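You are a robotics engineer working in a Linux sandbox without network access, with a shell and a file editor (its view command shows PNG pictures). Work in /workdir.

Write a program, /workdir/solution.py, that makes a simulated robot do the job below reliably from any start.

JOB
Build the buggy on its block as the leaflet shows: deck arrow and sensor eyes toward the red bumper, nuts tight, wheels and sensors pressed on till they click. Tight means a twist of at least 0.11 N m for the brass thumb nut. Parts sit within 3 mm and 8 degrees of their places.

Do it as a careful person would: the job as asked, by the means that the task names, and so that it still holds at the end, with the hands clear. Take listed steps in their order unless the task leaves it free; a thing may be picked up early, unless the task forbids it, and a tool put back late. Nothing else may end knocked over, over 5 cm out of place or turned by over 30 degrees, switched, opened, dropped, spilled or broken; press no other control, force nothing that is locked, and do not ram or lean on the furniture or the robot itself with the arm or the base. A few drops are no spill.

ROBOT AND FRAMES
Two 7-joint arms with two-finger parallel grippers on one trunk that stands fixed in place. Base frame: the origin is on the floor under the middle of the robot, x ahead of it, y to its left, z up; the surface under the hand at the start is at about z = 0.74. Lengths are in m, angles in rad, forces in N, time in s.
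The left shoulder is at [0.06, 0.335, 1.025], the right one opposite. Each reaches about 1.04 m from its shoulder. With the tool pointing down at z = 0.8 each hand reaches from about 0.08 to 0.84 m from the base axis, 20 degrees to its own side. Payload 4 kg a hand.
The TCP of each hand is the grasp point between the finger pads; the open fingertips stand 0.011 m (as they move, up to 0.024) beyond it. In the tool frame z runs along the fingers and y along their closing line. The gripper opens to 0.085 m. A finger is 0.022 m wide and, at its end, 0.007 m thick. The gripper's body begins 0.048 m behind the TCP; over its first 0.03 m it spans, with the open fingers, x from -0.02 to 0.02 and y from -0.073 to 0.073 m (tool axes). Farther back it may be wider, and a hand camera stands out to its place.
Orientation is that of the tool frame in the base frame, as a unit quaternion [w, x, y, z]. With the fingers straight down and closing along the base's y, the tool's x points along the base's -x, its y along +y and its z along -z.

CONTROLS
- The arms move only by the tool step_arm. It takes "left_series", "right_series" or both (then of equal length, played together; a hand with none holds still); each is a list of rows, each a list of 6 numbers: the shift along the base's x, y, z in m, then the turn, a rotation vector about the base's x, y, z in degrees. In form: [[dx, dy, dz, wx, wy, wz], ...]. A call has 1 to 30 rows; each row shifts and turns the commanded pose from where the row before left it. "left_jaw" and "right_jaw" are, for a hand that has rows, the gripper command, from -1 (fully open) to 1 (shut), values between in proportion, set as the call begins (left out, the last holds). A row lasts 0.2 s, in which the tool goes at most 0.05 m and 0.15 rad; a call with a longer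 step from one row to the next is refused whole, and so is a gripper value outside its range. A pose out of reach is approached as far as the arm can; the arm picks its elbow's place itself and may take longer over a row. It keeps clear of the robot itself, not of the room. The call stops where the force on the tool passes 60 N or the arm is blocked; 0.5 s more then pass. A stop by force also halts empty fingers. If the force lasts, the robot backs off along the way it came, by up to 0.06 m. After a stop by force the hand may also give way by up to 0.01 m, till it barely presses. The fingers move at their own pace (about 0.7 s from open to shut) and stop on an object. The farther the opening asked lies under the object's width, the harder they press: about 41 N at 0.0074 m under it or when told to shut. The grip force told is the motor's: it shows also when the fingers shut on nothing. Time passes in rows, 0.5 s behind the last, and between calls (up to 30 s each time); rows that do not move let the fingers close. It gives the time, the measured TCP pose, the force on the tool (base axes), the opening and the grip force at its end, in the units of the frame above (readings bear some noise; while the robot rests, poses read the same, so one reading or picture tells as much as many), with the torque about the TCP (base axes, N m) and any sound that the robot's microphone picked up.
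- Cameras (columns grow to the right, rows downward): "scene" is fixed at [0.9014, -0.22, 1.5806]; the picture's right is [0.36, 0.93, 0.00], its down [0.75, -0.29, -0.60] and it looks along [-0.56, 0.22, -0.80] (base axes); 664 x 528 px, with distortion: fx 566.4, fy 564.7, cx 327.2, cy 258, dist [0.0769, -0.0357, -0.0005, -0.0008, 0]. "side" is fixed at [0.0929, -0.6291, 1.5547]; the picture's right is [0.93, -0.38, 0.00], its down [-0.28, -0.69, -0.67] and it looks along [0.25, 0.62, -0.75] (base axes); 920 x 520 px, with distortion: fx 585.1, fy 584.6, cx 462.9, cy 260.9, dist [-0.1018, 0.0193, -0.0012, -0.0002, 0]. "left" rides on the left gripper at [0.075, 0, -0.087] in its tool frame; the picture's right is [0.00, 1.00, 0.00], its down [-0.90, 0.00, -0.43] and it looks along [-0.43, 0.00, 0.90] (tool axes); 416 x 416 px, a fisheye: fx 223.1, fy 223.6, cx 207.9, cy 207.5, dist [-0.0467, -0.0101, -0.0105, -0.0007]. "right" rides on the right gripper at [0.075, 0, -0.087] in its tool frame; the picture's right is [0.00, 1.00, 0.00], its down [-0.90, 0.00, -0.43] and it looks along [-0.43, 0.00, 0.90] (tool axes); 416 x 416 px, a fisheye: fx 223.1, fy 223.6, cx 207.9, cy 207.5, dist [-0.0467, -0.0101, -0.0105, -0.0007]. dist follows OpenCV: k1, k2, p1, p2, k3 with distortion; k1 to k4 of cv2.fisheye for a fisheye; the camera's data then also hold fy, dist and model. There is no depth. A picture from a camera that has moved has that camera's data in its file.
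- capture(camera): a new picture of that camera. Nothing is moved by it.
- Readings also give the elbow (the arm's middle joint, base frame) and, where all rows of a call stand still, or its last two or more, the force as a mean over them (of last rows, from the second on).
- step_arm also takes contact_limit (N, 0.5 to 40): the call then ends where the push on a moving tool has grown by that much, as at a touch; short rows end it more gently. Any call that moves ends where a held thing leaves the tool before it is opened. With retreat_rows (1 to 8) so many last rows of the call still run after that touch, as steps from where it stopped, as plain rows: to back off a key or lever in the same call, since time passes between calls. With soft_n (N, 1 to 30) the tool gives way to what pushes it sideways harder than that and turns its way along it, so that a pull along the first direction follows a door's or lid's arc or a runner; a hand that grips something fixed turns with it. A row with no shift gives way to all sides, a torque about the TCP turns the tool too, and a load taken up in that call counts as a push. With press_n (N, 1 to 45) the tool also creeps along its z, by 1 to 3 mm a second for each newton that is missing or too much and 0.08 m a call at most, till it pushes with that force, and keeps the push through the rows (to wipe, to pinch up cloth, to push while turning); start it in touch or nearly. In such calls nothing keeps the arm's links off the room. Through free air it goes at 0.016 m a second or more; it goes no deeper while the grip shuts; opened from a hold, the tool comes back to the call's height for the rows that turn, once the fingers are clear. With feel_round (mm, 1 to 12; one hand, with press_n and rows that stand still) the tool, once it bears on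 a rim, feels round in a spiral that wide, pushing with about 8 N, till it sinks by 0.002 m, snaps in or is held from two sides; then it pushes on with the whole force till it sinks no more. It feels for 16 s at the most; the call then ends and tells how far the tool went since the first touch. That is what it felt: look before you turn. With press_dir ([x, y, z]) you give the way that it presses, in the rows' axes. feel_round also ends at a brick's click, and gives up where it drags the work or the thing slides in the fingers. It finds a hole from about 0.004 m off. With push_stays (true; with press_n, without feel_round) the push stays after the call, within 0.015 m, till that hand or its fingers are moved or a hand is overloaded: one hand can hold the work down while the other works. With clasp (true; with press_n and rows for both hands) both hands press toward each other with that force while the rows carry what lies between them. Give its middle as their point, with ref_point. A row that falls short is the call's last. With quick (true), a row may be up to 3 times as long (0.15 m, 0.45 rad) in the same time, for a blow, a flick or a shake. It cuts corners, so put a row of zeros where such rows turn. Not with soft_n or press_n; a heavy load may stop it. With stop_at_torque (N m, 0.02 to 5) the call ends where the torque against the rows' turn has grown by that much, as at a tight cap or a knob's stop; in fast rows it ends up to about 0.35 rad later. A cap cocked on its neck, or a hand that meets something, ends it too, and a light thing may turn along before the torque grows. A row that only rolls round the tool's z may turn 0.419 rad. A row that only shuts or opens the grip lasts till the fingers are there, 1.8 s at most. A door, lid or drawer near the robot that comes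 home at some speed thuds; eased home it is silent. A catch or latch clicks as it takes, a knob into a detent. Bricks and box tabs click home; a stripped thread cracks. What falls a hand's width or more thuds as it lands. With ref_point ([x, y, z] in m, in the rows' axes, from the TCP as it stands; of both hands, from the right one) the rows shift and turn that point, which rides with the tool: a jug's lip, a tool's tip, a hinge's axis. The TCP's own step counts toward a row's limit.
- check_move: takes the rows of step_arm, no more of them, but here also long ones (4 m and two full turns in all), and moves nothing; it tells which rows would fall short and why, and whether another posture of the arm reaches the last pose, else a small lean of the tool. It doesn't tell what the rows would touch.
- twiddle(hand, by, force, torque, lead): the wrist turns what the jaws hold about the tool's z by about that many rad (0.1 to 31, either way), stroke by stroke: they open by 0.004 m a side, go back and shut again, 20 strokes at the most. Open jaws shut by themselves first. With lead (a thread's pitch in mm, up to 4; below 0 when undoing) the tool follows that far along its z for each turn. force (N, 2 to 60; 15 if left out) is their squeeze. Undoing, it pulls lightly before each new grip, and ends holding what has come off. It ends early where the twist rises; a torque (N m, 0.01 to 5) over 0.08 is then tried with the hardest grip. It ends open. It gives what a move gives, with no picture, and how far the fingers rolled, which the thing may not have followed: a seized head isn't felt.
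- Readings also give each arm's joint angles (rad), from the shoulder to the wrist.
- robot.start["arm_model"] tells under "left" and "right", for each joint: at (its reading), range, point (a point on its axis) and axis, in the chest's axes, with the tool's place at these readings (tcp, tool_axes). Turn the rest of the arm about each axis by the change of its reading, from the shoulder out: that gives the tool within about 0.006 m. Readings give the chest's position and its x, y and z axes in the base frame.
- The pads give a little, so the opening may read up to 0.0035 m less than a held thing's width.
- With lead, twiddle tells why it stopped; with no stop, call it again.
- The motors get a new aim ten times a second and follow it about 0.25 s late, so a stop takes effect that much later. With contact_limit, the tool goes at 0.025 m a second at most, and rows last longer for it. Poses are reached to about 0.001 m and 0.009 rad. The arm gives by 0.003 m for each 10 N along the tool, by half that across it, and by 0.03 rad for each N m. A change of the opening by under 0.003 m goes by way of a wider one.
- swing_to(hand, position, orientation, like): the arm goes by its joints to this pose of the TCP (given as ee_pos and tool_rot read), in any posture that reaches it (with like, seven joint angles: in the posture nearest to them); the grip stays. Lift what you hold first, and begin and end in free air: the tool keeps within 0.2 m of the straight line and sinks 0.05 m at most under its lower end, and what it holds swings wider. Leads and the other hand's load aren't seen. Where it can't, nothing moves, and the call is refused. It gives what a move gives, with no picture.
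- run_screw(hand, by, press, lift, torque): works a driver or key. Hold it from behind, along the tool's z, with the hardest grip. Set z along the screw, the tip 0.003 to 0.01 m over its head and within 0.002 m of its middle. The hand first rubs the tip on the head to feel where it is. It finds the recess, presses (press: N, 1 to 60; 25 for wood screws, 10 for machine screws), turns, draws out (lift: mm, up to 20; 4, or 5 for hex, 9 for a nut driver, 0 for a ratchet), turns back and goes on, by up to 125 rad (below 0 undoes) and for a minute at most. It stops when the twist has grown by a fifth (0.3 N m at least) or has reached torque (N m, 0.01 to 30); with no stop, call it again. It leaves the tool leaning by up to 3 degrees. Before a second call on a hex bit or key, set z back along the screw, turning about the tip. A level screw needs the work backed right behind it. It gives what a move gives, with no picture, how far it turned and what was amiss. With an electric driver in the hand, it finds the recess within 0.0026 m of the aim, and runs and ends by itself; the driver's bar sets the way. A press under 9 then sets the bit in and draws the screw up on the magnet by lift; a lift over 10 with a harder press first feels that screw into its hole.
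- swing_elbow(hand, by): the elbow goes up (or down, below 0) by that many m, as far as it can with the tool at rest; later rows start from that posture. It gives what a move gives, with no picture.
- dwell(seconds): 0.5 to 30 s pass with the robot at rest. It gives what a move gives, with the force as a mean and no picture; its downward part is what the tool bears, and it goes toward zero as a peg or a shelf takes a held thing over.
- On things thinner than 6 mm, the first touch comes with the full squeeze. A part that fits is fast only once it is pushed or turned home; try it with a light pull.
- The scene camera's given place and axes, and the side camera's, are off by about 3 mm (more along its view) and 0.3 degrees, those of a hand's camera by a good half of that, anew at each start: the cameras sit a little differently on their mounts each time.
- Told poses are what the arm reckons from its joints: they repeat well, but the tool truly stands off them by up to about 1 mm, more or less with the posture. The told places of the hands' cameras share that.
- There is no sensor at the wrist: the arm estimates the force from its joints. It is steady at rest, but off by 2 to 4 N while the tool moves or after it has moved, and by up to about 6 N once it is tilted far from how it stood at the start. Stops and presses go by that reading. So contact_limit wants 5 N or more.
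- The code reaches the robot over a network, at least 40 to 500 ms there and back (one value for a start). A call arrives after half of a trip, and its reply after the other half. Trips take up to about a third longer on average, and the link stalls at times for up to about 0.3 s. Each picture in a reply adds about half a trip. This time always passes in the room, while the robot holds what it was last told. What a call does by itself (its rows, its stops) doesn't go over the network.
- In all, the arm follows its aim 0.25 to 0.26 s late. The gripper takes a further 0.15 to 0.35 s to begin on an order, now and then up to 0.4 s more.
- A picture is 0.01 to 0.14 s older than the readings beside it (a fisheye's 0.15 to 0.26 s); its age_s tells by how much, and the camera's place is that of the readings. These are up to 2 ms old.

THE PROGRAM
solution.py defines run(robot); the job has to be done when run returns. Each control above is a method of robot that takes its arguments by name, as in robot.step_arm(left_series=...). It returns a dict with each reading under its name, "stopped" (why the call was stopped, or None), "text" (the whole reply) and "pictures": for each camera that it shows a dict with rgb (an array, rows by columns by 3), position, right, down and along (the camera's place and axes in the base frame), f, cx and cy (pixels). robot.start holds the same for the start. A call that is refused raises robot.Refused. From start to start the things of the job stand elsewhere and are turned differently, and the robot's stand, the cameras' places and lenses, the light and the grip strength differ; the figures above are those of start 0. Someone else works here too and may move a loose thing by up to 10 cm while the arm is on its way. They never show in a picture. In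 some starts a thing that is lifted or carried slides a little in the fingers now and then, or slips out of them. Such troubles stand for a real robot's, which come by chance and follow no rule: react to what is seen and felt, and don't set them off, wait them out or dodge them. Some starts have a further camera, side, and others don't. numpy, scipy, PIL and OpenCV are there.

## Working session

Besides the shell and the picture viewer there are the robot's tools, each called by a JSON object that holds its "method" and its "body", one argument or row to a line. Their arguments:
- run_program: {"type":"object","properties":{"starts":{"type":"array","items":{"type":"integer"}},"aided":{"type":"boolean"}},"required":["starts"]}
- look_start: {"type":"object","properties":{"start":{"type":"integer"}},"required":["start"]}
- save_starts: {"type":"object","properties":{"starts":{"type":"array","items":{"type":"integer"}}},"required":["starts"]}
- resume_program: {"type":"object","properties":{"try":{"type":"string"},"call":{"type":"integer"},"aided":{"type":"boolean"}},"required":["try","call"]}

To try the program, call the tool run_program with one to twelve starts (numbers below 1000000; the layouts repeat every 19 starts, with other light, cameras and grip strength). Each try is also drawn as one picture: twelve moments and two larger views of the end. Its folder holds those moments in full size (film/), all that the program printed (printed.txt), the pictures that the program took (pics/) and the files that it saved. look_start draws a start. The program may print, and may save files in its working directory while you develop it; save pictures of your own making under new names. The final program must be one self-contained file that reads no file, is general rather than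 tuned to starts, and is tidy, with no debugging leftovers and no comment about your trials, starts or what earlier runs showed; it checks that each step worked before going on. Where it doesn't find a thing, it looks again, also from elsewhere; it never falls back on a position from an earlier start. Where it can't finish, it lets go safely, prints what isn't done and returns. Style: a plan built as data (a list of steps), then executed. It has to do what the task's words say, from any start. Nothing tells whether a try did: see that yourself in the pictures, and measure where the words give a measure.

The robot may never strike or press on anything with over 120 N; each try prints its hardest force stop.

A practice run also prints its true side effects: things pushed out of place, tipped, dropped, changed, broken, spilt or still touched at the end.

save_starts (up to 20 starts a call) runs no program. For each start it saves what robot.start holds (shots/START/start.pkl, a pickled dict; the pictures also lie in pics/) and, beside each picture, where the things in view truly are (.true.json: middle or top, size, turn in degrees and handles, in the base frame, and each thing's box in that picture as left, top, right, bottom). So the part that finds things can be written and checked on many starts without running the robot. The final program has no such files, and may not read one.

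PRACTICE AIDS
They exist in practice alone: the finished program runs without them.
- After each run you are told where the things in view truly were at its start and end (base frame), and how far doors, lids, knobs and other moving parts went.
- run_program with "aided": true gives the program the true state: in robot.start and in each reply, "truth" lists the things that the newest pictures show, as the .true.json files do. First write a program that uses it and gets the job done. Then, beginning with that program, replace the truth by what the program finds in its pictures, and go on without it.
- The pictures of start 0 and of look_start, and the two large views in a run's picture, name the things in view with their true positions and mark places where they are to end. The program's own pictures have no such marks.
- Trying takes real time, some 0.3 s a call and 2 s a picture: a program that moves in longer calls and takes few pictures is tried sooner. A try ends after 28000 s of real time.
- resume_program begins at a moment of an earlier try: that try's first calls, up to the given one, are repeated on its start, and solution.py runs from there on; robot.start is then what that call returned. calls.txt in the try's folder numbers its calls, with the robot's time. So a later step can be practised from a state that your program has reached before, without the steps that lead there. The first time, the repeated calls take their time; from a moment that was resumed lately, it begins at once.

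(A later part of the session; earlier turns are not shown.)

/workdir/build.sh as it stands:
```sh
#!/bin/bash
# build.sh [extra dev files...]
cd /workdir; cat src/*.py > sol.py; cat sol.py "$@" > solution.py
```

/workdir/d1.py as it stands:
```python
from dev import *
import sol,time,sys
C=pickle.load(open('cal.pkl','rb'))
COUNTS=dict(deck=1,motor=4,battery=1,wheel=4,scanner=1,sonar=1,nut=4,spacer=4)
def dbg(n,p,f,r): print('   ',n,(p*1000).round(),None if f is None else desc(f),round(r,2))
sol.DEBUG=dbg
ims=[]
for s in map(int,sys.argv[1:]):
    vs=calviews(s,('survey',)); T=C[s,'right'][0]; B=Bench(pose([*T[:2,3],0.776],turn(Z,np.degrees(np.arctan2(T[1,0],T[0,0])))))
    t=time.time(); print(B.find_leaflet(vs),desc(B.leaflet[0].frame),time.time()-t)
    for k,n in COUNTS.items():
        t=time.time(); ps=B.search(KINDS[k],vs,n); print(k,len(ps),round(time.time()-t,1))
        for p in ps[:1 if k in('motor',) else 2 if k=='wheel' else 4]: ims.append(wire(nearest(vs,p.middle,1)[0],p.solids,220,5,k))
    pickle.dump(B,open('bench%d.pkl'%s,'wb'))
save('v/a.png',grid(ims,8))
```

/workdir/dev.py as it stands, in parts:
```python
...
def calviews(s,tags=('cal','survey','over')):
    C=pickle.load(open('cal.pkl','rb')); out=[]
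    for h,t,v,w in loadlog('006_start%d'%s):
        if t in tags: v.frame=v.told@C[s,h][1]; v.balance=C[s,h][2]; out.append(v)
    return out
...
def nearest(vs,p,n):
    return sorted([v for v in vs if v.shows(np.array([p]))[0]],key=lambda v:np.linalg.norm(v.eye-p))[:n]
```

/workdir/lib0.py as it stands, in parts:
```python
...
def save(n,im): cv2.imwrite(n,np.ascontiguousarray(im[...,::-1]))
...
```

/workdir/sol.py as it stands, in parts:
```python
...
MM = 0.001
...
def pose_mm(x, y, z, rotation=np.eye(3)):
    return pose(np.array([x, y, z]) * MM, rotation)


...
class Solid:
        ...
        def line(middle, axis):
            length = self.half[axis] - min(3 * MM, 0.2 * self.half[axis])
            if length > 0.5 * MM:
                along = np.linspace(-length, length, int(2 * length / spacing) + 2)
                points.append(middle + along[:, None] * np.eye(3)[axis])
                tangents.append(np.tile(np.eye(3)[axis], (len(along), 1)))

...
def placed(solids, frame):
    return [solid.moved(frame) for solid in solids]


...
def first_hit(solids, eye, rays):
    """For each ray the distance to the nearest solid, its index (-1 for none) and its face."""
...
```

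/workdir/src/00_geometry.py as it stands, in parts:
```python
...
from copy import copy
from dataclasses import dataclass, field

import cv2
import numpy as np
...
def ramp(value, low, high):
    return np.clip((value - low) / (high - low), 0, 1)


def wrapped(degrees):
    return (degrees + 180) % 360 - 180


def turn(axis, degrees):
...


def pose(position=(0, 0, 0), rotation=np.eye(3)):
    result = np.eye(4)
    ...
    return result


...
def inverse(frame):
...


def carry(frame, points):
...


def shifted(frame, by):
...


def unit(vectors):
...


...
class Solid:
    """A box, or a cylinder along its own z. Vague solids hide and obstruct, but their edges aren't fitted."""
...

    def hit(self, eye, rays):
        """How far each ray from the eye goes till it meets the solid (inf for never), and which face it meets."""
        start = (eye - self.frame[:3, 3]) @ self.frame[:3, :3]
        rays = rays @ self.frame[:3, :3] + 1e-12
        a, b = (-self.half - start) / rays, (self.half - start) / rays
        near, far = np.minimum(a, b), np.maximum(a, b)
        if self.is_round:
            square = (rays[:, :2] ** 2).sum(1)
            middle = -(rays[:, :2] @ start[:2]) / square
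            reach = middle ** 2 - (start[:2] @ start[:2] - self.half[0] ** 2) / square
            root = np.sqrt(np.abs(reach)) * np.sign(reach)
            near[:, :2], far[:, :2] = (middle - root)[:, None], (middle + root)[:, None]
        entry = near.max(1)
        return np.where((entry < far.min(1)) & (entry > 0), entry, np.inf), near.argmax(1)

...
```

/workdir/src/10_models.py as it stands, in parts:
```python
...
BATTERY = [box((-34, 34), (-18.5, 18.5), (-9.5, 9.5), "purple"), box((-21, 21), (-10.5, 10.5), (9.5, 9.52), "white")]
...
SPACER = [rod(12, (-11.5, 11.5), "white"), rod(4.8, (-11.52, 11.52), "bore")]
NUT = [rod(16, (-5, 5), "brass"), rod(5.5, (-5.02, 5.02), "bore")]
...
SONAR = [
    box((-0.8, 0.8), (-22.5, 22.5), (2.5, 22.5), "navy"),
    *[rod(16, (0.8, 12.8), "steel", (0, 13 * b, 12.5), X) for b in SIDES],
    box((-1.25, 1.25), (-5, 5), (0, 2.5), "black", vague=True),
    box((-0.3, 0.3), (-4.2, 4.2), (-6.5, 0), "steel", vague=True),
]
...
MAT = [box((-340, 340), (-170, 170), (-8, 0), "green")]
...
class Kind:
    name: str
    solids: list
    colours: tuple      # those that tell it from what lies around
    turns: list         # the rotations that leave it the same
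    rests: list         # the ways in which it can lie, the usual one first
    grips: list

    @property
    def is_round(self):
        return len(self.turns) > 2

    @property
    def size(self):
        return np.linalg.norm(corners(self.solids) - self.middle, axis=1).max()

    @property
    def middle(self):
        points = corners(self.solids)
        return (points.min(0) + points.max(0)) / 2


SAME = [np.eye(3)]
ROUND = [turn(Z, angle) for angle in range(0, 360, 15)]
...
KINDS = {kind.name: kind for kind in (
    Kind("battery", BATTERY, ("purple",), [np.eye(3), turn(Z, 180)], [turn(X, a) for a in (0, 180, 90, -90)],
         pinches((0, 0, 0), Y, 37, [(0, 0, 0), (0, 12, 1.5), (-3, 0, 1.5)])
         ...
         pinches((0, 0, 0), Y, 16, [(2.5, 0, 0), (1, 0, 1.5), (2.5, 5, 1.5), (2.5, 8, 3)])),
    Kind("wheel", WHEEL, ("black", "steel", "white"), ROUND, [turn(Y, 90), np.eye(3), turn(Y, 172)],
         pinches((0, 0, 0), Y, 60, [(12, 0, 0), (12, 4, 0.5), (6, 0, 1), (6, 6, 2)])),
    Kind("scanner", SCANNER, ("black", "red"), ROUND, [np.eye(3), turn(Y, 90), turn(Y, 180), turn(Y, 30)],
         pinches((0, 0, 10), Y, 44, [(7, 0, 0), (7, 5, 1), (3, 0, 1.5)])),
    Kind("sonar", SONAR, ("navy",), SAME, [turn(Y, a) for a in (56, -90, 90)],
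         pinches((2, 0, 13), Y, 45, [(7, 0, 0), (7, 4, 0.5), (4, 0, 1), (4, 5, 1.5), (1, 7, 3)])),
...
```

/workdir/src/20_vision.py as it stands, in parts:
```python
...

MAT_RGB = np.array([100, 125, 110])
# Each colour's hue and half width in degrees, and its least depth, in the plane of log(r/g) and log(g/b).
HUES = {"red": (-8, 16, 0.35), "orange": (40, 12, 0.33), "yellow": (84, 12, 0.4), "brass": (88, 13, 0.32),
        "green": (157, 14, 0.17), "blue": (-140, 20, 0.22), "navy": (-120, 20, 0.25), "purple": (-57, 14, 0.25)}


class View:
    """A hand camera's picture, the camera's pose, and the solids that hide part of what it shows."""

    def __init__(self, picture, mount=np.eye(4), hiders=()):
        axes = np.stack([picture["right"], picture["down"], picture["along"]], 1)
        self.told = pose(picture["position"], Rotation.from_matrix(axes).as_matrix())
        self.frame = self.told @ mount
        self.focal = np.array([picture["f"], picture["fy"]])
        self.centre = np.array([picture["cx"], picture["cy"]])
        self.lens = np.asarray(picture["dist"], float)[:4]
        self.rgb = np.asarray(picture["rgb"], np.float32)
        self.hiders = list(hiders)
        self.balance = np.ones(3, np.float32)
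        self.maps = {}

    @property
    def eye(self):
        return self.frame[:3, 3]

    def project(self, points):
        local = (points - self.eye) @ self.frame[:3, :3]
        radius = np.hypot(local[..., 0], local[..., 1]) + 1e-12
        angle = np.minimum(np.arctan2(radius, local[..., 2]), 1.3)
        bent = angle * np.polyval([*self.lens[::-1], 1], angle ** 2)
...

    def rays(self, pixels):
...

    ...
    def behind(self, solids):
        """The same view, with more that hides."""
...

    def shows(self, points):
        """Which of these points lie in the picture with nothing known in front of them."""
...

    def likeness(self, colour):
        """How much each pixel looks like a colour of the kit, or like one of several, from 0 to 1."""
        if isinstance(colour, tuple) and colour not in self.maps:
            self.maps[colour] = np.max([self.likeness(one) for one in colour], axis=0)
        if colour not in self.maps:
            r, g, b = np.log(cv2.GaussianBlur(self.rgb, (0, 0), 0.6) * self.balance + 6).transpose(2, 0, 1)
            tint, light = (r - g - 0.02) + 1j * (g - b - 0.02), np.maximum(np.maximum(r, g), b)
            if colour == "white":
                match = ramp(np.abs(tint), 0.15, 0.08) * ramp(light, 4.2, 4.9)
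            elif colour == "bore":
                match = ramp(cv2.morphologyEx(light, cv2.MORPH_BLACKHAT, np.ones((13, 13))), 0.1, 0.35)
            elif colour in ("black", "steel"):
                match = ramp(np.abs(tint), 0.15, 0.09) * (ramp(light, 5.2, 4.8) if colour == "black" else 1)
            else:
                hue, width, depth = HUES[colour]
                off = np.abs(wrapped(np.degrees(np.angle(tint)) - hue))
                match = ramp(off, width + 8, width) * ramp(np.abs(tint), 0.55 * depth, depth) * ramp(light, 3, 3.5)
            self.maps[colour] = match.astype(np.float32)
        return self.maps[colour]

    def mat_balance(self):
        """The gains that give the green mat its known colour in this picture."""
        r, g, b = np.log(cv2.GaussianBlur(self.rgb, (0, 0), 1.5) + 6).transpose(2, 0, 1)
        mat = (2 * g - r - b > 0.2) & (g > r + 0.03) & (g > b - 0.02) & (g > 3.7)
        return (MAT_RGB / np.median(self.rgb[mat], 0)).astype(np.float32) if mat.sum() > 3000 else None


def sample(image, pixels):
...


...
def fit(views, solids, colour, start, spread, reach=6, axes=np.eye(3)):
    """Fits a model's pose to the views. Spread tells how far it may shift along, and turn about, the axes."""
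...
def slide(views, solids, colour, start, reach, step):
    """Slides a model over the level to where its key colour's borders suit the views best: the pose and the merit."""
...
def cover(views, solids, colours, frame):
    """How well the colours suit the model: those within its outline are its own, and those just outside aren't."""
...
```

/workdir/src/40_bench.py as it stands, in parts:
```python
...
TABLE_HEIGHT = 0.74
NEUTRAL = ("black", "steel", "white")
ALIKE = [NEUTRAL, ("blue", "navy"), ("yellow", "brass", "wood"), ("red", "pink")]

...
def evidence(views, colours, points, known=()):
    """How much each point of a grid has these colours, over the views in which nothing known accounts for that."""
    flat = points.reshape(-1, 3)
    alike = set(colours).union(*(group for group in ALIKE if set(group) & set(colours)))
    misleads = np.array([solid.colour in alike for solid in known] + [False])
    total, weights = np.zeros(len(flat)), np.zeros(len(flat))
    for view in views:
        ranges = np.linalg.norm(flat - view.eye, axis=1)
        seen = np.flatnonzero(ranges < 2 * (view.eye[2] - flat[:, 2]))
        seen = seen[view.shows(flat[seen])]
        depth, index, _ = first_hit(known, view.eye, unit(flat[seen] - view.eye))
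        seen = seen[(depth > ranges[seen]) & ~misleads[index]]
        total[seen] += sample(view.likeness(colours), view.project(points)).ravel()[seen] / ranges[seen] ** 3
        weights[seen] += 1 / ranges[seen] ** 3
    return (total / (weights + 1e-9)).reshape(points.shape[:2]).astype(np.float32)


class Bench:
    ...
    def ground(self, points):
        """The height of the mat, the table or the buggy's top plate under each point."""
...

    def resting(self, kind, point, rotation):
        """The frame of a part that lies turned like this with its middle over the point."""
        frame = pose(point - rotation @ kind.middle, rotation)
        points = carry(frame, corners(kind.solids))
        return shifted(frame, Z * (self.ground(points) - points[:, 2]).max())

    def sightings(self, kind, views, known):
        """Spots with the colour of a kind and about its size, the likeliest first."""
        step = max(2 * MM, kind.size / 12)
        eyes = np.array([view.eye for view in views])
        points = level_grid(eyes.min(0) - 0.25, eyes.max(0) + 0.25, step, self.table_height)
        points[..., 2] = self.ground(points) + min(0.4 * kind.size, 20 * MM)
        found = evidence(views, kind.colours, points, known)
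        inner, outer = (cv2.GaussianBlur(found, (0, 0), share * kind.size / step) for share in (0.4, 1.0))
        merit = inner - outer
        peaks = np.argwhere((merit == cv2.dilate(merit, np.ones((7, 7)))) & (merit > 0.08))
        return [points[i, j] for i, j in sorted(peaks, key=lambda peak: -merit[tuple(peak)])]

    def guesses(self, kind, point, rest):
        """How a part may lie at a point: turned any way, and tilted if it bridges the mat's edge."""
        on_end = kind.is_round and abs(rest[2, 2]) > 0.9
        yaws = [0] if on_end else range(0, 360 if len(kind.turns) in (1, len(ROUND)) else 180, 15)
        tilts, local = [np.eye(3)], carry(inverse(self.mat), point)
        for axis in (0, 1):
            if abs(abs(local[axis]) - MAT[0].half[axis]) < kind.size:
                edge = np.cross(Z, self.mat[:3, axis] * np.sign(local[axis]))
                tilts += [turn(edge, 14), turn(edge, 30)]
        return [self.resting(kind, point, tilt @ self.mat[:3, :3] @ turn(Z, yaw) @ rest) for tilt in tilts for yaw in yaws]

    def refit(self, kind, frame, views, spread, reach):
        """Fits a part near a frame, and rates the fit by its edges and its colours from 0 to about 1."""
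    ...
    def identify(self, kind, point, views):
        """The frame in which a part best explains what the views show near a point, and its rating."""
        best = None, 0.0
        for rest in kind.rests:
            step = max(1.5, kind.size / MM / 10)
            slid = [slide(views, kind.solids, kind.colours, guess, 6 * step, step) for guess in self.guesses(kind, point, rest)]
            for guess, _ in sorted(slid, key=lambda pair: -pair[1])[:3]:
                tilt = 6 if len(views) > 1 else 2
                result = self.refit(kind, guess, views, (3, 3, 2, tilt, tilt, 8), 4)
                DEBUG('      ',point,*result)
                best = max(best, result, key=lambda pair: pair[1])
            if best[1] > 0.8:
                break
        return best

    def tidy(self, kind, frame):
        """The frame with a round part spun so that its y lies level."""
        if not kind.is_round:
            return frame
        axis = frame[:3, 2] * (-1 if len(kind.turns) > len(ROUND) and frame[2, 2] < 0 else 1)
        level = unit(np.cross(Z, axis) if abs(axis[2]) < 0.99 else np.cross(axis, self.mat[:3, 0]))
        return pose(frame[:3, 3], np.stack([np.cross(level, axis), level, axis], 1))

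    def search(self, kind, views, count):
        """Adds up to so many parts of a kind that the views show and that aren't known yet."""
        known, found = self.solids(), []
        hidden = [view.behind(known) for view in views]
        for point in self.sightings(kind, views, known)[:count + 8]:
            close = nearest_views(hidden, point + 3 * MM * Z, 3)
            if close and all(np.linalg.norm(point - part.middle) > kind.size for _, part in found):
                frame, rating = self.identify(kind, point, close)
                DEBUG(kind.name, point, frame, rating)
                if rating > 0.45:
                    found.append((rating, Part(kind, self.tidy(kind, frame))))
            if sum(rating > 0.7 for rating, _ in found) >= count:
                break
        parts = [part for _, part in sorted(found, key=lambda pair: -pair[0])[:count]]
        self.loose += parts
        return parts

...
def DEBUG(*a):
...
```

View /workdir/v/a.png

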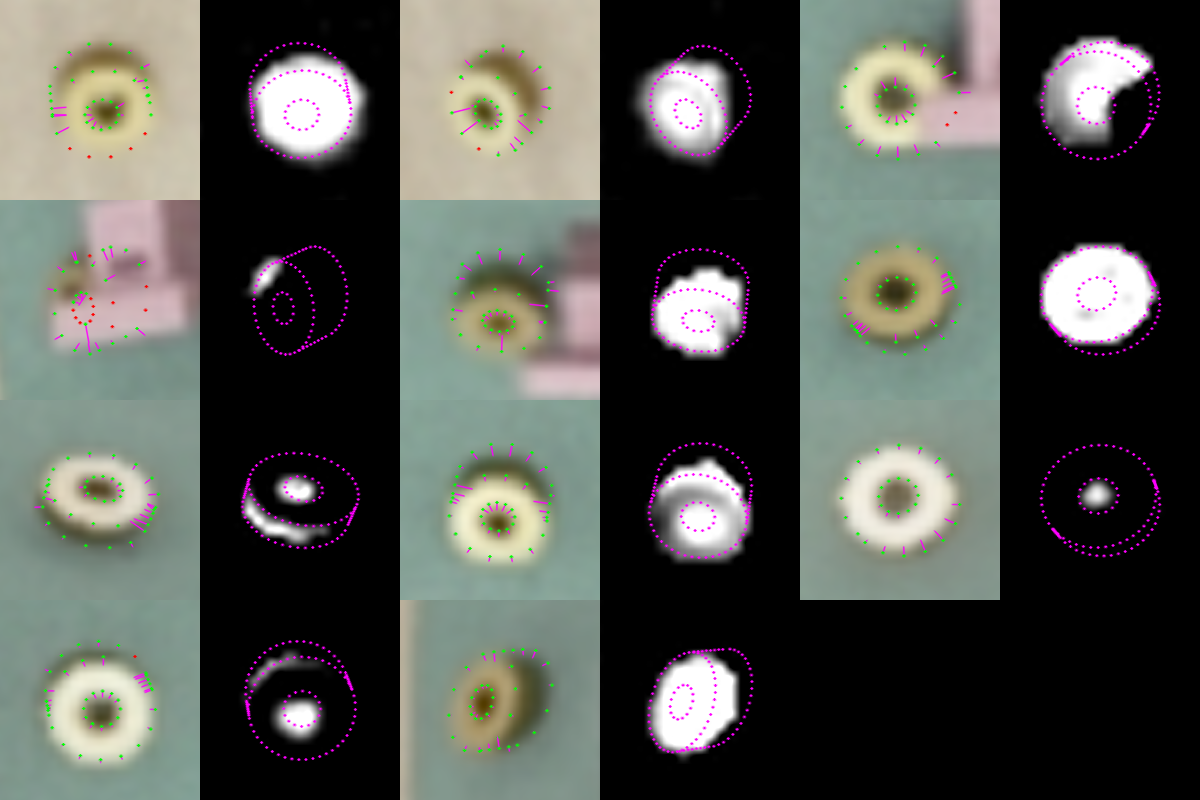

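```bash
cd /workdir && cat > d3.py <<'EOF'
from dev import *
nuts={5:[(426.1,-451.9,745),(367.2,-242.7,753),(635,-150.1,753)],4:[(297,179,745),(567,130,753)]}
sp={5:[(420.1,94.5,759.5),(445,-7,759.5)],4:[(297,5,751.5),(358,-31,759.5)]}
im=np.full((800,1600,3),30,np.uint8)
def plot(px,col):
    r,g,b=np.log(px+6).T; t=(r-g-.02)+1j*(g-b-.02); l=np.maximum(np.maximum(r,g),b)
    for h,s,ll in zip(np.degrees(np.angle(t)),np.abs(t),l):
        cv2.circle(im,(int(h*4),int(800-s*900)),1,col,-1); cv2.circle(im,(800+int((ll-3.5)*350),int(800-s*900)),1,col,-1)
for s in (4,5):
    vs=calviews(s)
    for S,pts in ((NUT,nuts[s]),(SPACER,sp[s])):
      for p in pts:
        nn=nearest(vs,np.array(p)*MM,6); T=fit(nn,S,'brass' if S is NUT else 'white',pose_mm(*p),(1,1,.1,.1,.1,1),2).frame
        for v in nn:
            c=v.project(T[:3,3]); px=c+np.stack(np.meshgrid(np.arange(-20,20),np.arange(-20,20)),-1).reshape(-1,2)
            d,i,f=first_hit(placed(S,T),v.eye,v.rays(px)); col=sample(cv2.GaussianBlur(v.rgb,(0,0),.6)*v.balance,px[None])[0]
            m=cv2.erode((i>=0).reshape(40,40).astype(np.uint8),np.ones((3,3))).ravel()>0; o=cv2.dilate((i>=0).reshape(40,40).astype(np.uint8),np.ones((5,5))).ravel()==0
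            plot(col[o][::12],(80,80,255))
            if S is NUT: plot(col[m&(i==0)&(f==2)],(255,255,0)); plot(col[m&(i==0)&(f!=2)],(255,100,0))
            else: plot(col[m&(i==0)&(f==2)],(255,255,255)); plot(col[m&(i==0)&(f!=2)],(0,255,255))
for h in range(0,200,20): cv2.putText(im,str(h),(h*4,15),0,.4,(255,255,255)); cv2.line(im,(h*4,0),(h*4,800),(70,70,70))
for l in np.arange(3.5,5.8,.25): c=800+int((l-3.5)*350); cv2.putText(im,'%.2f'%l,(c,15),0,.4,(255,255,255)); cv2.line(im,(c,0),(c,800),(70,70,70))
for t in np.arange(0,.9,.1): c=int(800-t*900); cv2.putText(im,'%.1f'%t,(0,c),0,.4,(255,255,255)); cv2.line(im,(0,c),(1600,c),(70,70,70))
save('v/a.png',im)
EOF
python3 d3.py
```

```text
(no output)
```

View /workdir/v/a.png

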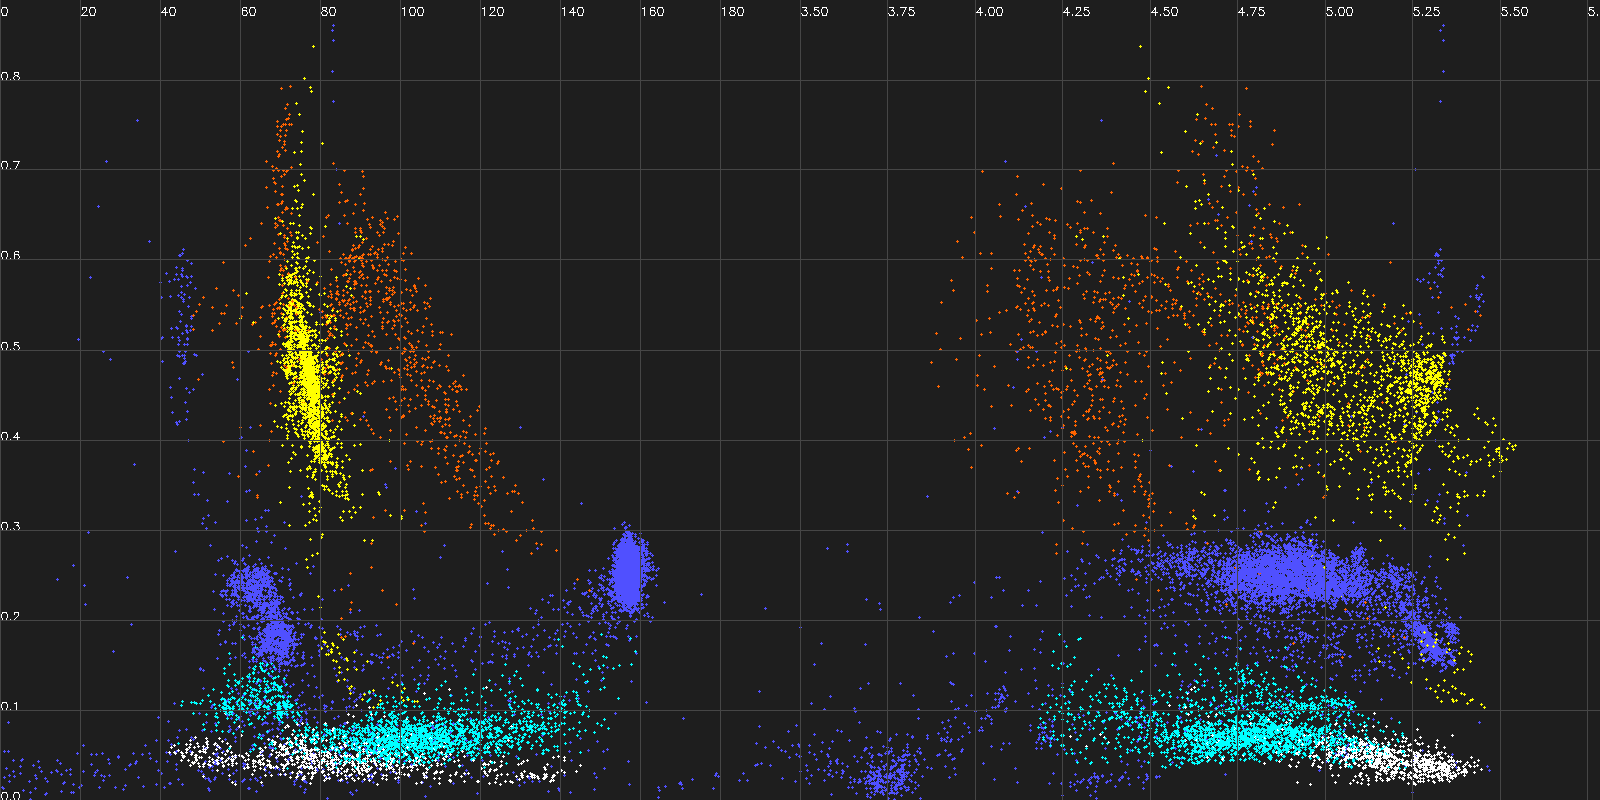

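```bash
cd /workdir && python3 - <<'EOF'
s=open('src/20_vision.py').read()
a=s.index('MAT_RGB'); b=s.index('class View')
s=s[:a]+'''MAT_RGB = np.array([100, 125, 110])
# Hue and its tolerance in degrees, and the depth of tint that is too little and enough, from log(r/g) and log(g/b).
HUES = {"red": (-8, 16, 0.2, 0.35), "orange": (40, 12, 0.2, 0.33), "wood": (62, 12, 0.1, 0.15),
        "yellow": (84, 12, 0.22, 0.4), "brass": (96, 29, 0.27, 0.36), "glare": (100, 17, 0.07, 0.12),
        "green": (157, 14, 0.1, 0.17), "blue": (-140, 20, 0.12, 0.22), "navy": (-120, 20, 0.14, 0.25),
        "purple": (-57, 14, 0.14, 0.25)}


def colour_match(rgb, colour):
    """How much each pixel looks like a colour of the kit, from 0 to 1."""
    r, g, b = np.log(rgb + 6).transpose(2, 0, 1)
    tint, light = (r - g - 0.02) + 1j * (g - b - 0.02), np.maximum(np.maximum(r, g), b)
    neutral = ramp(np.abs(tint), 0.155, 0.09)

    def tinted(name):
        hue, tolerance, little, enough = HUES[name]
        off = np.abs(wrapped(np.degrees(np.angle(tint)) - hue))
        return ramp(off, tolerance + 7, tolerance) * ramp(np.abs(tint), little, enough) * ramp(light, 3, 3.5)

    if colour == "bore":
        return ramp(cv2.morphologyEx(light, cv2.MORPH_BLACKHAT, np.ones((17, 17))), 0.1, 0.35)
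    if colour in NEUTRAL:
        return neutral * {"white": ramp(light, 4.2, 4.8), "black": ramp(light, 5.2, 4.8), "steel": 1}[colour]
    if colour == "brass":
        return np.maximum(tinted("brass"), tinted("glare") * ramp(light, 5.05, 5.2))
    return tinted(colour)


'''+s[b:]
s=s.replace("MAT_RGB = np","NEUTRAL = (\"black\", \"steel\", \"white\")\nMAT_RGB = np",1)
a=s.index('    def likeness('); b=s.index('    def mat_balance(')
s=s[:a]+'''    def likeness(self, colours):
        """How much each pixel looks like a colour, or like one of several."""
        if colours not in self.maps:
            self.maps[colours] = (
                np.max([self.likeness(colour) for colour in colours], axis=0) if isinstance(colours, tuple)
                else colour_match(cv2.GaussianBlur(self.rgb, (0, 0), 0.6) * self.balance, colours).astype(np.float32))
        return self.maps[colours]

'''+s[b:]
open('src/20_vision.py','w').write(s)
s=open('src/00_geometry.py').read()
s=s.replace('''    def hit(self''','''    def grown(self, margin):
        return Solid(self.frame, self.half + margin, self.is_round, self.colour, self.vague)

    def hit(self''')
open('src/00_geometry.py','w').write(s)
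s=open('src/40_bench.py').read()
s=s.replace('NEUTRAL = ("black", "steel", "white")\n','')
s=s.replace("    total, weights = np.zeros(len(flat)), np.zeros(len(flat))\n","    known = [solid.grown(2 * MM * wide) for solid, wide in zip(known, misleads)]\n    total, weights = np.zeros(len(flat)), np.full(len(flat), 1 / 0.45 ** 3)\n")
s=s.replace("total / (weights + 1e-9)","total / weights")
s=s.replace("                DEBUG('      ',point,*result)\n","")
s=s.replace("        merit = inner - outer\n","""        table = evidence(views, ("wood", "green", "blue", "orange"), points)
        merit = (inner - outer) * ramp(cv2.GaussianBlur(table, (0, 0), 1.5 * kind.size / step), 0.15, 0.3)
""")
open('src/40_bench.py','w').write(s)
EOF
./build.sh; python3 d1.py 2 4 5 | grep -v -E "^    (deck|motor|wheel)" | cut -c1-100
```

```text
0.6233764880614755 (808.0 -123.9 874.6) yaw -2.58 tilt 60.03 0.7221240997314453
deck 1 1.1
motor 4 5.1
    battery [365. 278. 756.] (364.4 295.4 756.2) yaw -95.35 tilt 10.94 0.6
battery 1 3.8
wheel 4 10.7
    scanner [683.  -3. 751.] (673.6 -6.6 749.2) yaw -89.46 tilt 0.50 0.7
    scanner [274.  62. 751.] (272.2 47.3 762.8) yaw 85.42 tilt 85.11 0.2
    scanner [274. -69. 751.] (270.7 -94.5 758.7) yaw -89.39 tilt 93.35 0.2
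    scanner [274. -36. 751.] (271.3 -19.7 760.8) yaw 92.13 tilt 91.88 0.17
    scanner [279. 162. 751.] (269.3 144.9 756.8) yaw -92.42 tilt 92.16 0.23
    scanner [277. 143. 751.] (269.1 133.6 756.5) yaw 82.39 tilt 85.60 0.21
    scanner [ 277. -259.  751.] (269.7 -250.7 755.7) yaw 108.17 tilt 91.02 0.2
    scanner [277. 224. 751.] (270.5 206.6 758.8) yaw -88.23 tilt 97.87 0.21
    scanner [277. 308. 751.] (271.0 311.3 760.1) yaw -91.83 tilt 97.16 0.19
scanner 1 13.8
    sonar [ 321. -205.  751.] (327.7 -216.8 756.8) yaw 49.91 tilt 81.67 0.85
sonar 1 1.9
    nut [ 356. -292.  752.] (355.3 -291.3 753.5) yaw -90.14 tilt 3.91 0.78
    nut [ 676. -102.  744.] (674.9 -100.8 746.4) yaw 167.81 tilt 96.14 0.78
    nut [ 444. -156.  752.] (444.7 -153.7 753.4) yaw -88.19 tilt 2.07 0.66
    nut [458. -64. 752.] (462.0 -63.2 753.8) yaw -90.13 tilt 7.06 0.37
    nut [ 666. -154.  744.] (671.0 -156.3 755.6) yaw -90.64 tilt 89.85 0.04
    nut [ 664. -134.  752.] (668.7 -141.7 755.9) yaw 7.53 tilt 86.63 0.03
    nut [ 666. -298.  744.] (659.4 -300.5 756.5) yaw 12.24 tilt 88.26 0.04
    nut [ 666. -194.  744.] (660.5 -195.7 753.3) yaw -90.10 tilt 0.69 0.03
    nut [ 664. -398.  752.] (658.3 -398.2 753.6) yaw -90.30 tilt 14.43 0.05
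nut 3 6.6
    spacer [314. 164. 745.] (316.4 162.9 752.0) yaw -90.14 tilt 5.21 0.58
    spacer [466. -64. 753.] (460.8 -62.7 759.4) yaw -90.00 tilt 5.80 0.47
    spacer [ 308. -148.  745.] (311.9 -144.5 752.0) yaw -89.49 tilt 1.15 0.62
    spacer [ 678. -252.  745.] (677.1 -251.9 752.4) yaw -90.89 tilt 10.71 0.5
    spacer [ 282. -290.  745.] (282.7 -291.3 743.8) yaw -89.71 tilt 89.25 0.21
    spacer [ 304. -332.  745.] (305.6 -329.9 751.8) yaw -90.03 tilt 1.15 0.46
    spacer [ 282. -138.  745.] (282.7 -143.3 745.0) yaw 88.91 tilt 90.29 0.18
    spacer [ 282. -394.  745.] (276.9 -396.6 747.5) yaw 170.68 tilt 97.77 0.26
    spacer [ 282. -450.  745.] (282.0 -448.8 743.7) yaw -83.74 tilt 86.32 0.24
    spacer [ 280. -116.  745.] (282.3 -124.3 745.5) yaw 86.31 tilt 86.68 0.19
    spacer [ 282. -432.  745.] (282.4 -442.7 744.1) yaw 83.80 tilt 86.82 0.21
    spacer [280.  36. 745.] (282.7 36.2 746.2) yaw 90.22 tilt 90.18 0.19
spacer 4 6.3
0.9106037888553117 (816.7 -112.0 873.6) yaw 13.97 tilt 59.91 0.6148643493652344
deck 1 1.1
motor 4 3.2
    battery [364. 255. 764.] (357.4 274.8 758.4) yaw -76.32 tilt 1.55 0.65
battery 1 2.8
wheel 4 8.6
    scanner [385. 372. 751.] (390.9 361.4 749.4) yaw -62.68 tilt 2.49 0.58
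    scanner [274. -37. 751.] (270.4 -33.8 761.8) yaw -83.50 tilt 87.09 0.18
    scanner [274.  98. 751.] (271.1 93.8 762.7) yaw -92.24 tilt 91.97 0.19
    scanner [276. 212. 751.] (264.0 223.6 767.6) yaw 89.98 tilt 174.78 0.18
    scanner [274.  17. 751.] (270.9 38.8 762.0) yaw 87.98 tilt 96.92 0.22
    scanner [276. 354. 751.] (270.6 355.0 759.4) yaw -91.89 tilt 96.84 0.17
    scanner [ 276. -220.  751.] (284.1 -221.1 761.3) yaw 13.20 tilt 93.09 0.15
    scanner [ 499. -485.  751.] (480.5 -472.6 749.4) yaw -59.95 tilt 31.17 0.15
    scanner [ 274. -167.  751.] (271.0 -178.7 761.5) yaw -89.66 tilt 96.13 0.12
scanner 1 12.3
    sonar [500. -93. 787.] (504.9 -85.0 787.6) yaw 5.29 tilt 91.60 0.48
    sonar [562. -56. 787.] (565.3 -53.2 776.5) yaw -6.06 tilt 72.08 0.66
    sonar [509. -35. 787.] (506.6 -50.5 783.5) yaw -47.23 tilt 98.54 0.51
    sonar [564. -83. 787.] (558.1 -91.4 786.0) yaw 100.30 tilt 103.31 0.45
    sonar [509.   8. 787.] (512.3 14.6 788.7) yaw 134.87 tilt 78.75 0.57
    sonar [589.  48. 759.] (564.9 48.2 780.2) yaw 0.88 tilt 67.03 0.34
    sonar [562.  13. 787.] (563.0 9.1 786.3) yaw 169.84 tilt 99.16 0.51
    sonar [ 488. -472.  751.] (487.5 -466.4 739.8) yaw -106.55 tilt 90.33 0.32
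sonar 1 14.1
    nut [567. 129. 752.] (566.3 129.9 752.8) yaw -89.86 tilt 4.78 0.79
    nut [451. -91. 752.] (450.6 -90.5 752.8) yaw -93.70 tilt 0.93 0.84
    nut [297. 179. 744.] (296.5 178.6 745.2) yaw -90.22 tilt 5.82 0.9
    nut [ 395. -397.  744.] (395.9 -395.5 746.0) yaw -89.96 tilt 4.29 0.76
nut 4 2.1
    spacer [355. -31. 753.] (355.7 -32.3 759.7) yaw -89.83 tilt 9.44 0.93
    spacer [ 335. -221.  753.] (336.7 -221.7 759.2) yaw -90.00 tilt 0.61 0.73
    spacer [355. 107. 753.] (356.4 107.8 759.2) yaw -89.90 tilt 1.25 0.89
    spacer [289.   5. 745.] (292.4 4.6 751.9) yaw -90.77 tilt 21.22 0.86
spacer 4 2.3
0.8723562562894953 (831.4 -48.1 873.7) yaw 6.33 tilt 60.09 0.6881546974182129
deck 1 1.2
motor 4 5.8
    battery [415. 309. 756.] (409.3 334.8 749.0) yaw -83.31 tilt 2.15 0.61
battery 1 1.3
wheel 4 9.6
    scanner [601. 291. 751.] (596.2 285.0 748.9) yaw -83.37 tilt 0.83 0.67
    scanner [273.  42. 751.] (270.3 29.6 761.4) yaw 84.26 tilt 89.30 0.22
    scanner [276. 151. 751.] (269.1 154.4 758.3) yaw 90.62 tilt 93.27 0.28
    scanner [273. -86. 751.] (283.2 -94.3 761.1) yaw 15.15 tilt 91.74 0.16
    scanner [276. 275. 751.] (274.3 266.5 772.5) yaw 84.94 tilt 148.07 0.17
    scanner [ 276. -279.  751.] (267.7 -266.4 757.8) yaw 91.95 tilt 92.28 0.21
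    scanner [276. 237. 751.] (269.8 216.9 760.2) yaw -88.59 tilt 98.89 0.18
    scanner [445.  -9. 759.] (454.7 -23.9 758.0) yaw 43.67 tilt 29.07 0.05
    scanner [ 278. -464.  751.] (269.4 -458.5 758.9) yaw 89.68 tilt 94.91 0.16
scanner 1 15.7
    sonar [ 591. -195.  759.] (595.6 -183.5 758.4) yaw -103.31 tilt 76.94 0.69
    sonar [566.   1. 787.] (587.2 -7.5 786.5) yaw 169.17 tilt 47.27 0.48
    sonar [499.   3. 787.] (503.6 1.6 785.6) yaw -39.35 tilt 103.93 0.61
    sonar [511. -43. 787.] (510.7 -42.1 787.6) yaw -179.71 tilt 48.85 0.55
    sonar [508. -96. 787.] (511.3 -100.2 786.7) yaw 179.43 tilt 49.14 0.57
    sonar [559. -34. 787.] (562.7 -40.9 785.2) yaw 175.98 tilt 96.89 0.66
    sonar [ 501. -139.  787.] (511.3 -120.2 786.2) yaw 179.11 tilt 48.62 0.55
    sonar [ 559. -103.  787.] (563.0 -100.7 785.3) yaw 177.20 tilt 99.35 0.62
sonar 1 15.8
    nut [ 366. -243.  752.] (367.2 -242.7 754.3) yaw -88.89 tilt 2.42 0.73
    nut [ 426. -451.  744.] (426.6 -450.8 747.3) yaw -89.80 tilt 3.22 0.69
    nut [ 636. -151.  752.] (634.7 -150.4 752.9) yaw -89.82 tilt 1.50 0.7
    nut [ 358. -353.  752.] (361.9 -352.2 755.5) yaw -89.97 tilt 7.01 0.73
    nut [ 376. -409.  752.] (374.1 -413.1 756.8) yaw 94.52 tilt 97.76 0.04
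    nut [ 332. -409.  752.] (335.0 -401.5 756.1) yaw -89.84 tilt 29.58 0.04
    nut [ 664. -115.  752.] (668.0 -107.8 755.3) yaw 0.47 tilt 83.82 0.06
    nut [ 392. -409.  752.] (383.3 -412.0 757.4) yaw 91.58 tilt 105.47 0.04
    nut [ 656. -409.  752.] (653.6 -411.4 757.5) yaw 91.67 tilt 75.78 0.05
    nut [664. 113. 752.] (659.4 112.9 752.7) yaw -89.89 tilt 0.08 0.03
    nut [ 664. -295.  752.] (662.6 -293.4 757.7) yaw -179.45 tilt 110.70 0.03
    nut [ 664. -133.  752.] (662.7 -136.3 754.8) yaw 178.49 tilt 101.21 0.04
nut 4 9.3
    spacer [ 312. -173.  745.] (313.4 -173.9 748.8) yaw 1.02 tilt 81.88 0.54
    spacer [420.  95. 753.] (420.1 94.5 760.0) yaw -89.94 tilt 4.78 0.83
    spacer [444.  -7. 753.] (445.9 -5.0 759.9) yaw -89.19 tilt 14.12 0.76
    spacer [310. -25. 745.] (312.6 -25.9 751.8) yaw -89.88 tilt 0.28 0.58
    spacer [ 278. -357.  745.] (280.0 -346.1 745.4) yaw 43.31 tilt 89.99 0.21
    spacer [ 278. -305.  745.] (280.6 -306.7 746.3) yaw -90.17 tilt 89.58 0.23
    spacer [ 278. -245.  745.] (280.4 -244.0 745.8) yaw -94.51 tilt 89.85 0.2
    spacer [ 278. -149.  745.] (280.3 -160.6 745.6) yaw -93.86 tilt 89.57 0.17
    spacer [ 280. -475.  745.] (280.9 -467.8 746.6) yaw -88.78 tilt 89.68 0.25
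    spacer [ 278. -275.  745.] (280.6 -274.9 746.5) yaw 84.88 tilt 87.19 0.21
    spacer [ 280. -407.  745.] (280.9 -416.3 746.6) yaw -89.54 tilt 89.95 0.21
    spacer [ 280. -431.  745.] (280.8 -425.1 746.5) yaw -88.88 tilt 89.98 0.21
spacer 4 6.2
```

```bash
cd /workdir && python3 - <<'EOF'
s=open('src/10_models.py').read()
s=s.replace('Kind("battery", BATTERY, ("purple",)','Kind("battery", BATTERY, ("purple", "white")')
s=s.replace('("black", "red"), ROUND','("red", "black"), ROUND').replace('Kind("sonar", SONAR, ("navy",), SAME, [turn(Y, a) for a in (56, -90, 90)]','Kind("sonar", SONAR, ("navy", "steel"), SAME, [turn(Y, 90), turn(Y, -90)]')
s=s.replace('("black", "steel", "white"), ROUND','("steel", "black", "white"), ROUND')
s=s.replace("    colours: tuple      # those that tell it from what lies around","    colours: tuple      # those that tell it from what lies around; it is sought by the first")
s=s.replace('''    @property
    def size(self):''','''    @cached_property
    def skin(self):
        return np.vstack([solid.skin(max(1.5 * MM, self.size / 15)) for solid in self.solids])

    @cached_property
    def size(self):''').replace('''    @property
    def middle(self):''','''    @cached_property
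    def middle(self):''')
open('src/10_models.py','w').write(s)
s=open('src/00_geometry.py').read()
s=s.replace("from dataclasses import dataclass, field\n","from dataclasses import dataclass\nfrom functools import cached_property, lru_cache\n")
open('src/00_geometry.py','w').write(s)

s=open('src/40_bench.py').read()
a=s.index('    misleads = np.array'); b=s.index('        total[seen] +=')
s=s[:a]+'''    misleading = [solid.grown(3 * MM) for solid in known if solid.colour in alike]
    total, weights = np.zeros(len(flat)), np.full(len(flat), 1 / 0.45 ** 3)
    for view in views:
        ranges = np.linalg.norm(flat - view.eye, axis=1)
        seen = np.flatnonzero(ranges < 2 * (view.eye[2] - flat[:, 2]))
        seen = seen[view.behind(known).shows(flat[seen])]
        seen = seen[first_hit(misleading, view.eye, unit(flat[seen] - view.eye))[1] < 0]
'''+s[b:]
s=s.replace("evidence(views, kind.colours, points, known)","evidence(views, kind.colours[:1], points, known)")
a=s.index('    def resting('); b=s.index('    def sightings(')
s=s[:a]+'''    def lying(self, kind, point, rotation):
        """The frame of a part that lies flat, turned like this, on what is under the point."""
        frame = pose(point - rotation @ kind.middle, rotation)
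        return shifted(frame, Z * (self.ground(point) - carry(frame, kind.skin)[:, 2].min()))

    def bridging(self, kind, point, rotation):
        """Its frames, one for each near edge of the mat, if it has tipped over that edge onto the table."""
        frames, local = [], carry(inverse(self.mat), point)
        for axis in (0, 1):
            if -0.3 * kind.size < abs(local[axis]) - MAT[0].half[axis] < kind.size:
                edge, options = np.cross(Z, self.mat[:3, axis] * np.sign(local[axis])), []
                for tilt in range(6, 37, 3):
                    frame = pose(point - turn(edge, tilt) @ rotation @ kind.middle, turn(edge, tilt) @ rotation)
                    skin = carry(frame, kind.skin)
                    options.append(shifted(frame, Z * (self.ground(skin) - skin[:, 2]).max()))
                frames.append(min(options, key=lambda frame: carry(frame, kind.middle)[2]))
        return frames

'''+s[b:]
a=s.index('    def guesses('); b=s.index('    def tidy(')
s=s[:a]+'''    def refit(self, kind, frame, views, spread, reach, axes=np.eye(3)):
        """Fits a part near a frame, and rates the fit by its edges and its colours from 0 to about 1."""
        result = fit(views, kind.solids, kind.colours, frame, spread, reach, axes)
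        suits = cover(views, kind.solids, kind.colours, result.frame) if result.support else 0
        return result.frame, np.sqrt(max(suits, 0) * result.support / 0.7)

    def identify(self, kind, point, views):
        """The frame in which a part best explains what the views show near a point, and its rating."""
        best, step = (None, 0.0), max(1.5, kind.size / MM / 10)
        for rank, rest in enumerate(kind.rests):
            on_end = kind.is_round and abs(rest[2, 2]) > 0.999
            yaws = [0] if on_end else range(0, 360 if len(kind.turns) in (1, len(ROUND)) else 180, 15)
            guesses = [self.lying(kind, point, self.mat[:3, :3] @ turn(Z, yaw) @ rest) for yaw in yaws]
            slid = [slide(views, kind.solids, kind.colours, guess, 6 * step, step) for guess in guesses]
            for guess, _ in sorted(slid, key=lambda pair: -pair[1])[:2]:
                middle, rotation = carry(guess, kind.middle), guess[:3, :3]
                poses = [(self.lying(kind, middle, rotation), LYING, 0)]
                poses += [(frame, LEANING, 0.04) for frame in self.bridging(kind, middle, rotation)]
                for frame, spread, doubt in poses:
                    frame = slide(views, kind.solids, kind.colours, frame, 3 * step, step)[0]
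                    frame, rating = self.refit(kind, frame, views, spread, 4)
                    best = max(best, (frame, rating - doubt - 0.08 * (rank > 0)), key=lambda pair: pair[1])
            if best[1] > 0.7:
                break
        return best

'''+s[b:]
s=s.replace('ALIKE = [','''# How far a fit may move a part from its guess: in mm along x, y and z, and in degrees about them.
LYING, LEANING = (3, 3, 0.05, 0.05, 0.05, 8), (3, 3, 0.5, 2, 2, 8)
ALIKE = [''')
s=s.replace("            if sum(rating > 0.7 for rating, _ in found) >= count:","            if sum(rating > 0.6 for rating, _ in found) >= count:")
s=s.replace("points[..., 2] = self.ground(points) + min(0.4 * kind.size, 20 * MM)","points[..., 2] = self.ground(points) + min(0.4 * kind.size, 25 * MM) + 18 * MM * (kind.name == \"scanner\")")
open('src/40_bench.py','w').write(s)
EOF
./build.sh; python3 d1.py 2 4 5 | grep -v -E "^    (deck|motor|wheel)| 0\.[012][0-9]?$" | cut -c1-100
```

```text
0.6233764880614755 (808.0 -123.9 874.6) yaw -2.58 tilt 60.03 0.8035166263580322
deck 0 1.1
motor 4 3.5
    battery [365. 278. 756.] (364.4 295.8 755.2) yaw -94.51 tilt 10.89 0.56
battery 1 2.2
wheel 4 4.7
    scanner [676.  -6. 769.] (673.7 -6.7 749.0) yaw -89.72 tilt 0.00 0.69
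scanner 1 3.0
    sonar [ 321. -205.  751.] (327.2 -217.1 760.5) yaw 10.15 tilt 94.51 0.5
sonar 1 2.4
    nut [ 356. -292.  752.] (355.7 -291.3 753.0) yaw -90.05 tilt 0.00 0.78
    nut [ 676. -102.  744.] (675.0 -101.0 745.0) yaw -90.08 tilt 0.00 0.78
    nut [ 444. -156.  752.] (444.7 -153.8 753.0) yaw -89.89 tilt 0.00 0.66
    nut [458. -64. 752.] (461.5 -63.1 753.0) yaw -90.08 tilt 0.00 0.35
nut 3 4.9
    spacer [316. 162. 745.] (317.3 162.7 751.5) yaw -90.09 tilt 0.00 0.55
    spacer [466. -64. 753.] (460.2 -63.0 759.5) yaw -90.10 tilt 0.00 0.43
    spacer [ 308. -148.  745.] (311.8 -144.4 751.5) yaw -90.07 tilt 0.00 0.61
    spacer [ 678. -252.  745.] (675.0 -252.2 751.5) yaw -90.08 tilt 0.00 0.46
    spacer [ 304. -332.  745.] (305.7 -329.9 751.5) yaw -90.09 tilt 0.00 0.46
spacer 4 5.9
0.9106037888553117 (816.7 -112.0 873.6) yaw 13.97 tilt 59.91 0.6984755992889404
deck 0 1.1
motor 4 3.3
    battery [364. 255. 764.] (356.7 275.1 757.5) yaw -77.36 tilt 0.00 0.6
battery 1 1.7
wheel 4 4.7
    scanner [387. 368. 769.] (391.2 360.7 749.0) yaw -89.82 tilt 0.00 0.57
scanner 1 1.8
    sonar [ 488. -472.  751.] (487.2 -488.7 741.2) yaw 10.76 tilt 90.00 0.36
sonar 0 2.5
    nut [567. 129. 752.] (566.4 129.6 753.0) yaw -89.92 tilt 0.00 0.78
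    nut [451. -91. 752.] (450.5 -90.5 753.0) yaw -89.94 tilt 0.00 0.82
    nut [297. 179. 744.] (296.6 178.5 745.0) yaw -89.99 tilt 0.00 0.88
    nut [ 395. -397.  744.] (395.7 -395.8 745.0) yaw -90.00 tilt 0.00 0.75
nut 4 1.8
    spacer [355. -31. 753.] (357.5 -31.8 759.5) yaw -90.05 tilt 0.00 0.87
    spacer [ 335. -221.  753.] (336.8 -221.7 759.5) yaw -90.01 tilt 0.00 0.72
    spacer [355. 107. 753.] (356.5 107.6 759.5) yaw -90.04 tilt 0.00 0.89
    spacer [289.   5. 745.] (296.6 4.2 751.5) yaw -90.01 tilt 0.00 0.63
spacer 4 2.0
0.8723562562894953 (831.4 -48.1 873.7) yaw 6.33 tilt 60.09 0.6375796794891357
deck 0 1.0
motor 4 3.7
    battery [415. 309. 756.] (408.9 334.6 749.5) yaw -83.41 tilt 0.00 0.6
battery 1 1.2
wheel 4 3.8
    scanner [599. 291. 769.] (596.4 284.7 749.0) yaw -93.96 tilt 0.00 0.65
scanner 1 2.3
    sonar [ 591. -195.  759.] (595.8 -182.8 760.8) yaw -95.95 tilt 90.00 0.6
sonar 1 2.0
    nut [ 366. -243.  752.] (367.3 -242.6 753.0) yaw -89.57 tilt 0.00 0.68
    nut [ 426. -451.  744.] (425.9 -451.9 745.0) yaw -89.87 tilt 0.00 0.63
    nut [ 636. -151.  752.] (634.7 -150.4 753.0) yaw -89.78 tilt 0.00 0.68
    nut [ 358. -353.  752.] (361.4 -352.0 753.0) yaw -89.86 tilt 0.00 0.62
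nut 4 2.5
    spacer [ 312. -173.  745.] (313.5 -173.8 749.4) yaw 10.11 tilt 84.39 0.43
    spacer [420.  95. 753.] (419.7 95.2 759.5) yaw -89.89 tilt 0.00 0.82
    spacer [444.  -7. 753.] (444.7 -7.4 759.5) yaw -89.75 tilt 0.00 0.76
    spacer [310. -25. 745.] (312.6 -25.8 751.5) yaw -89.88 tilt 0.00 0.57
    spacer [452.  89. 753.] (458.3 89.0 754.0) yaw -1.16 tilt 90.00 0.37
spacer 3 4.9
```

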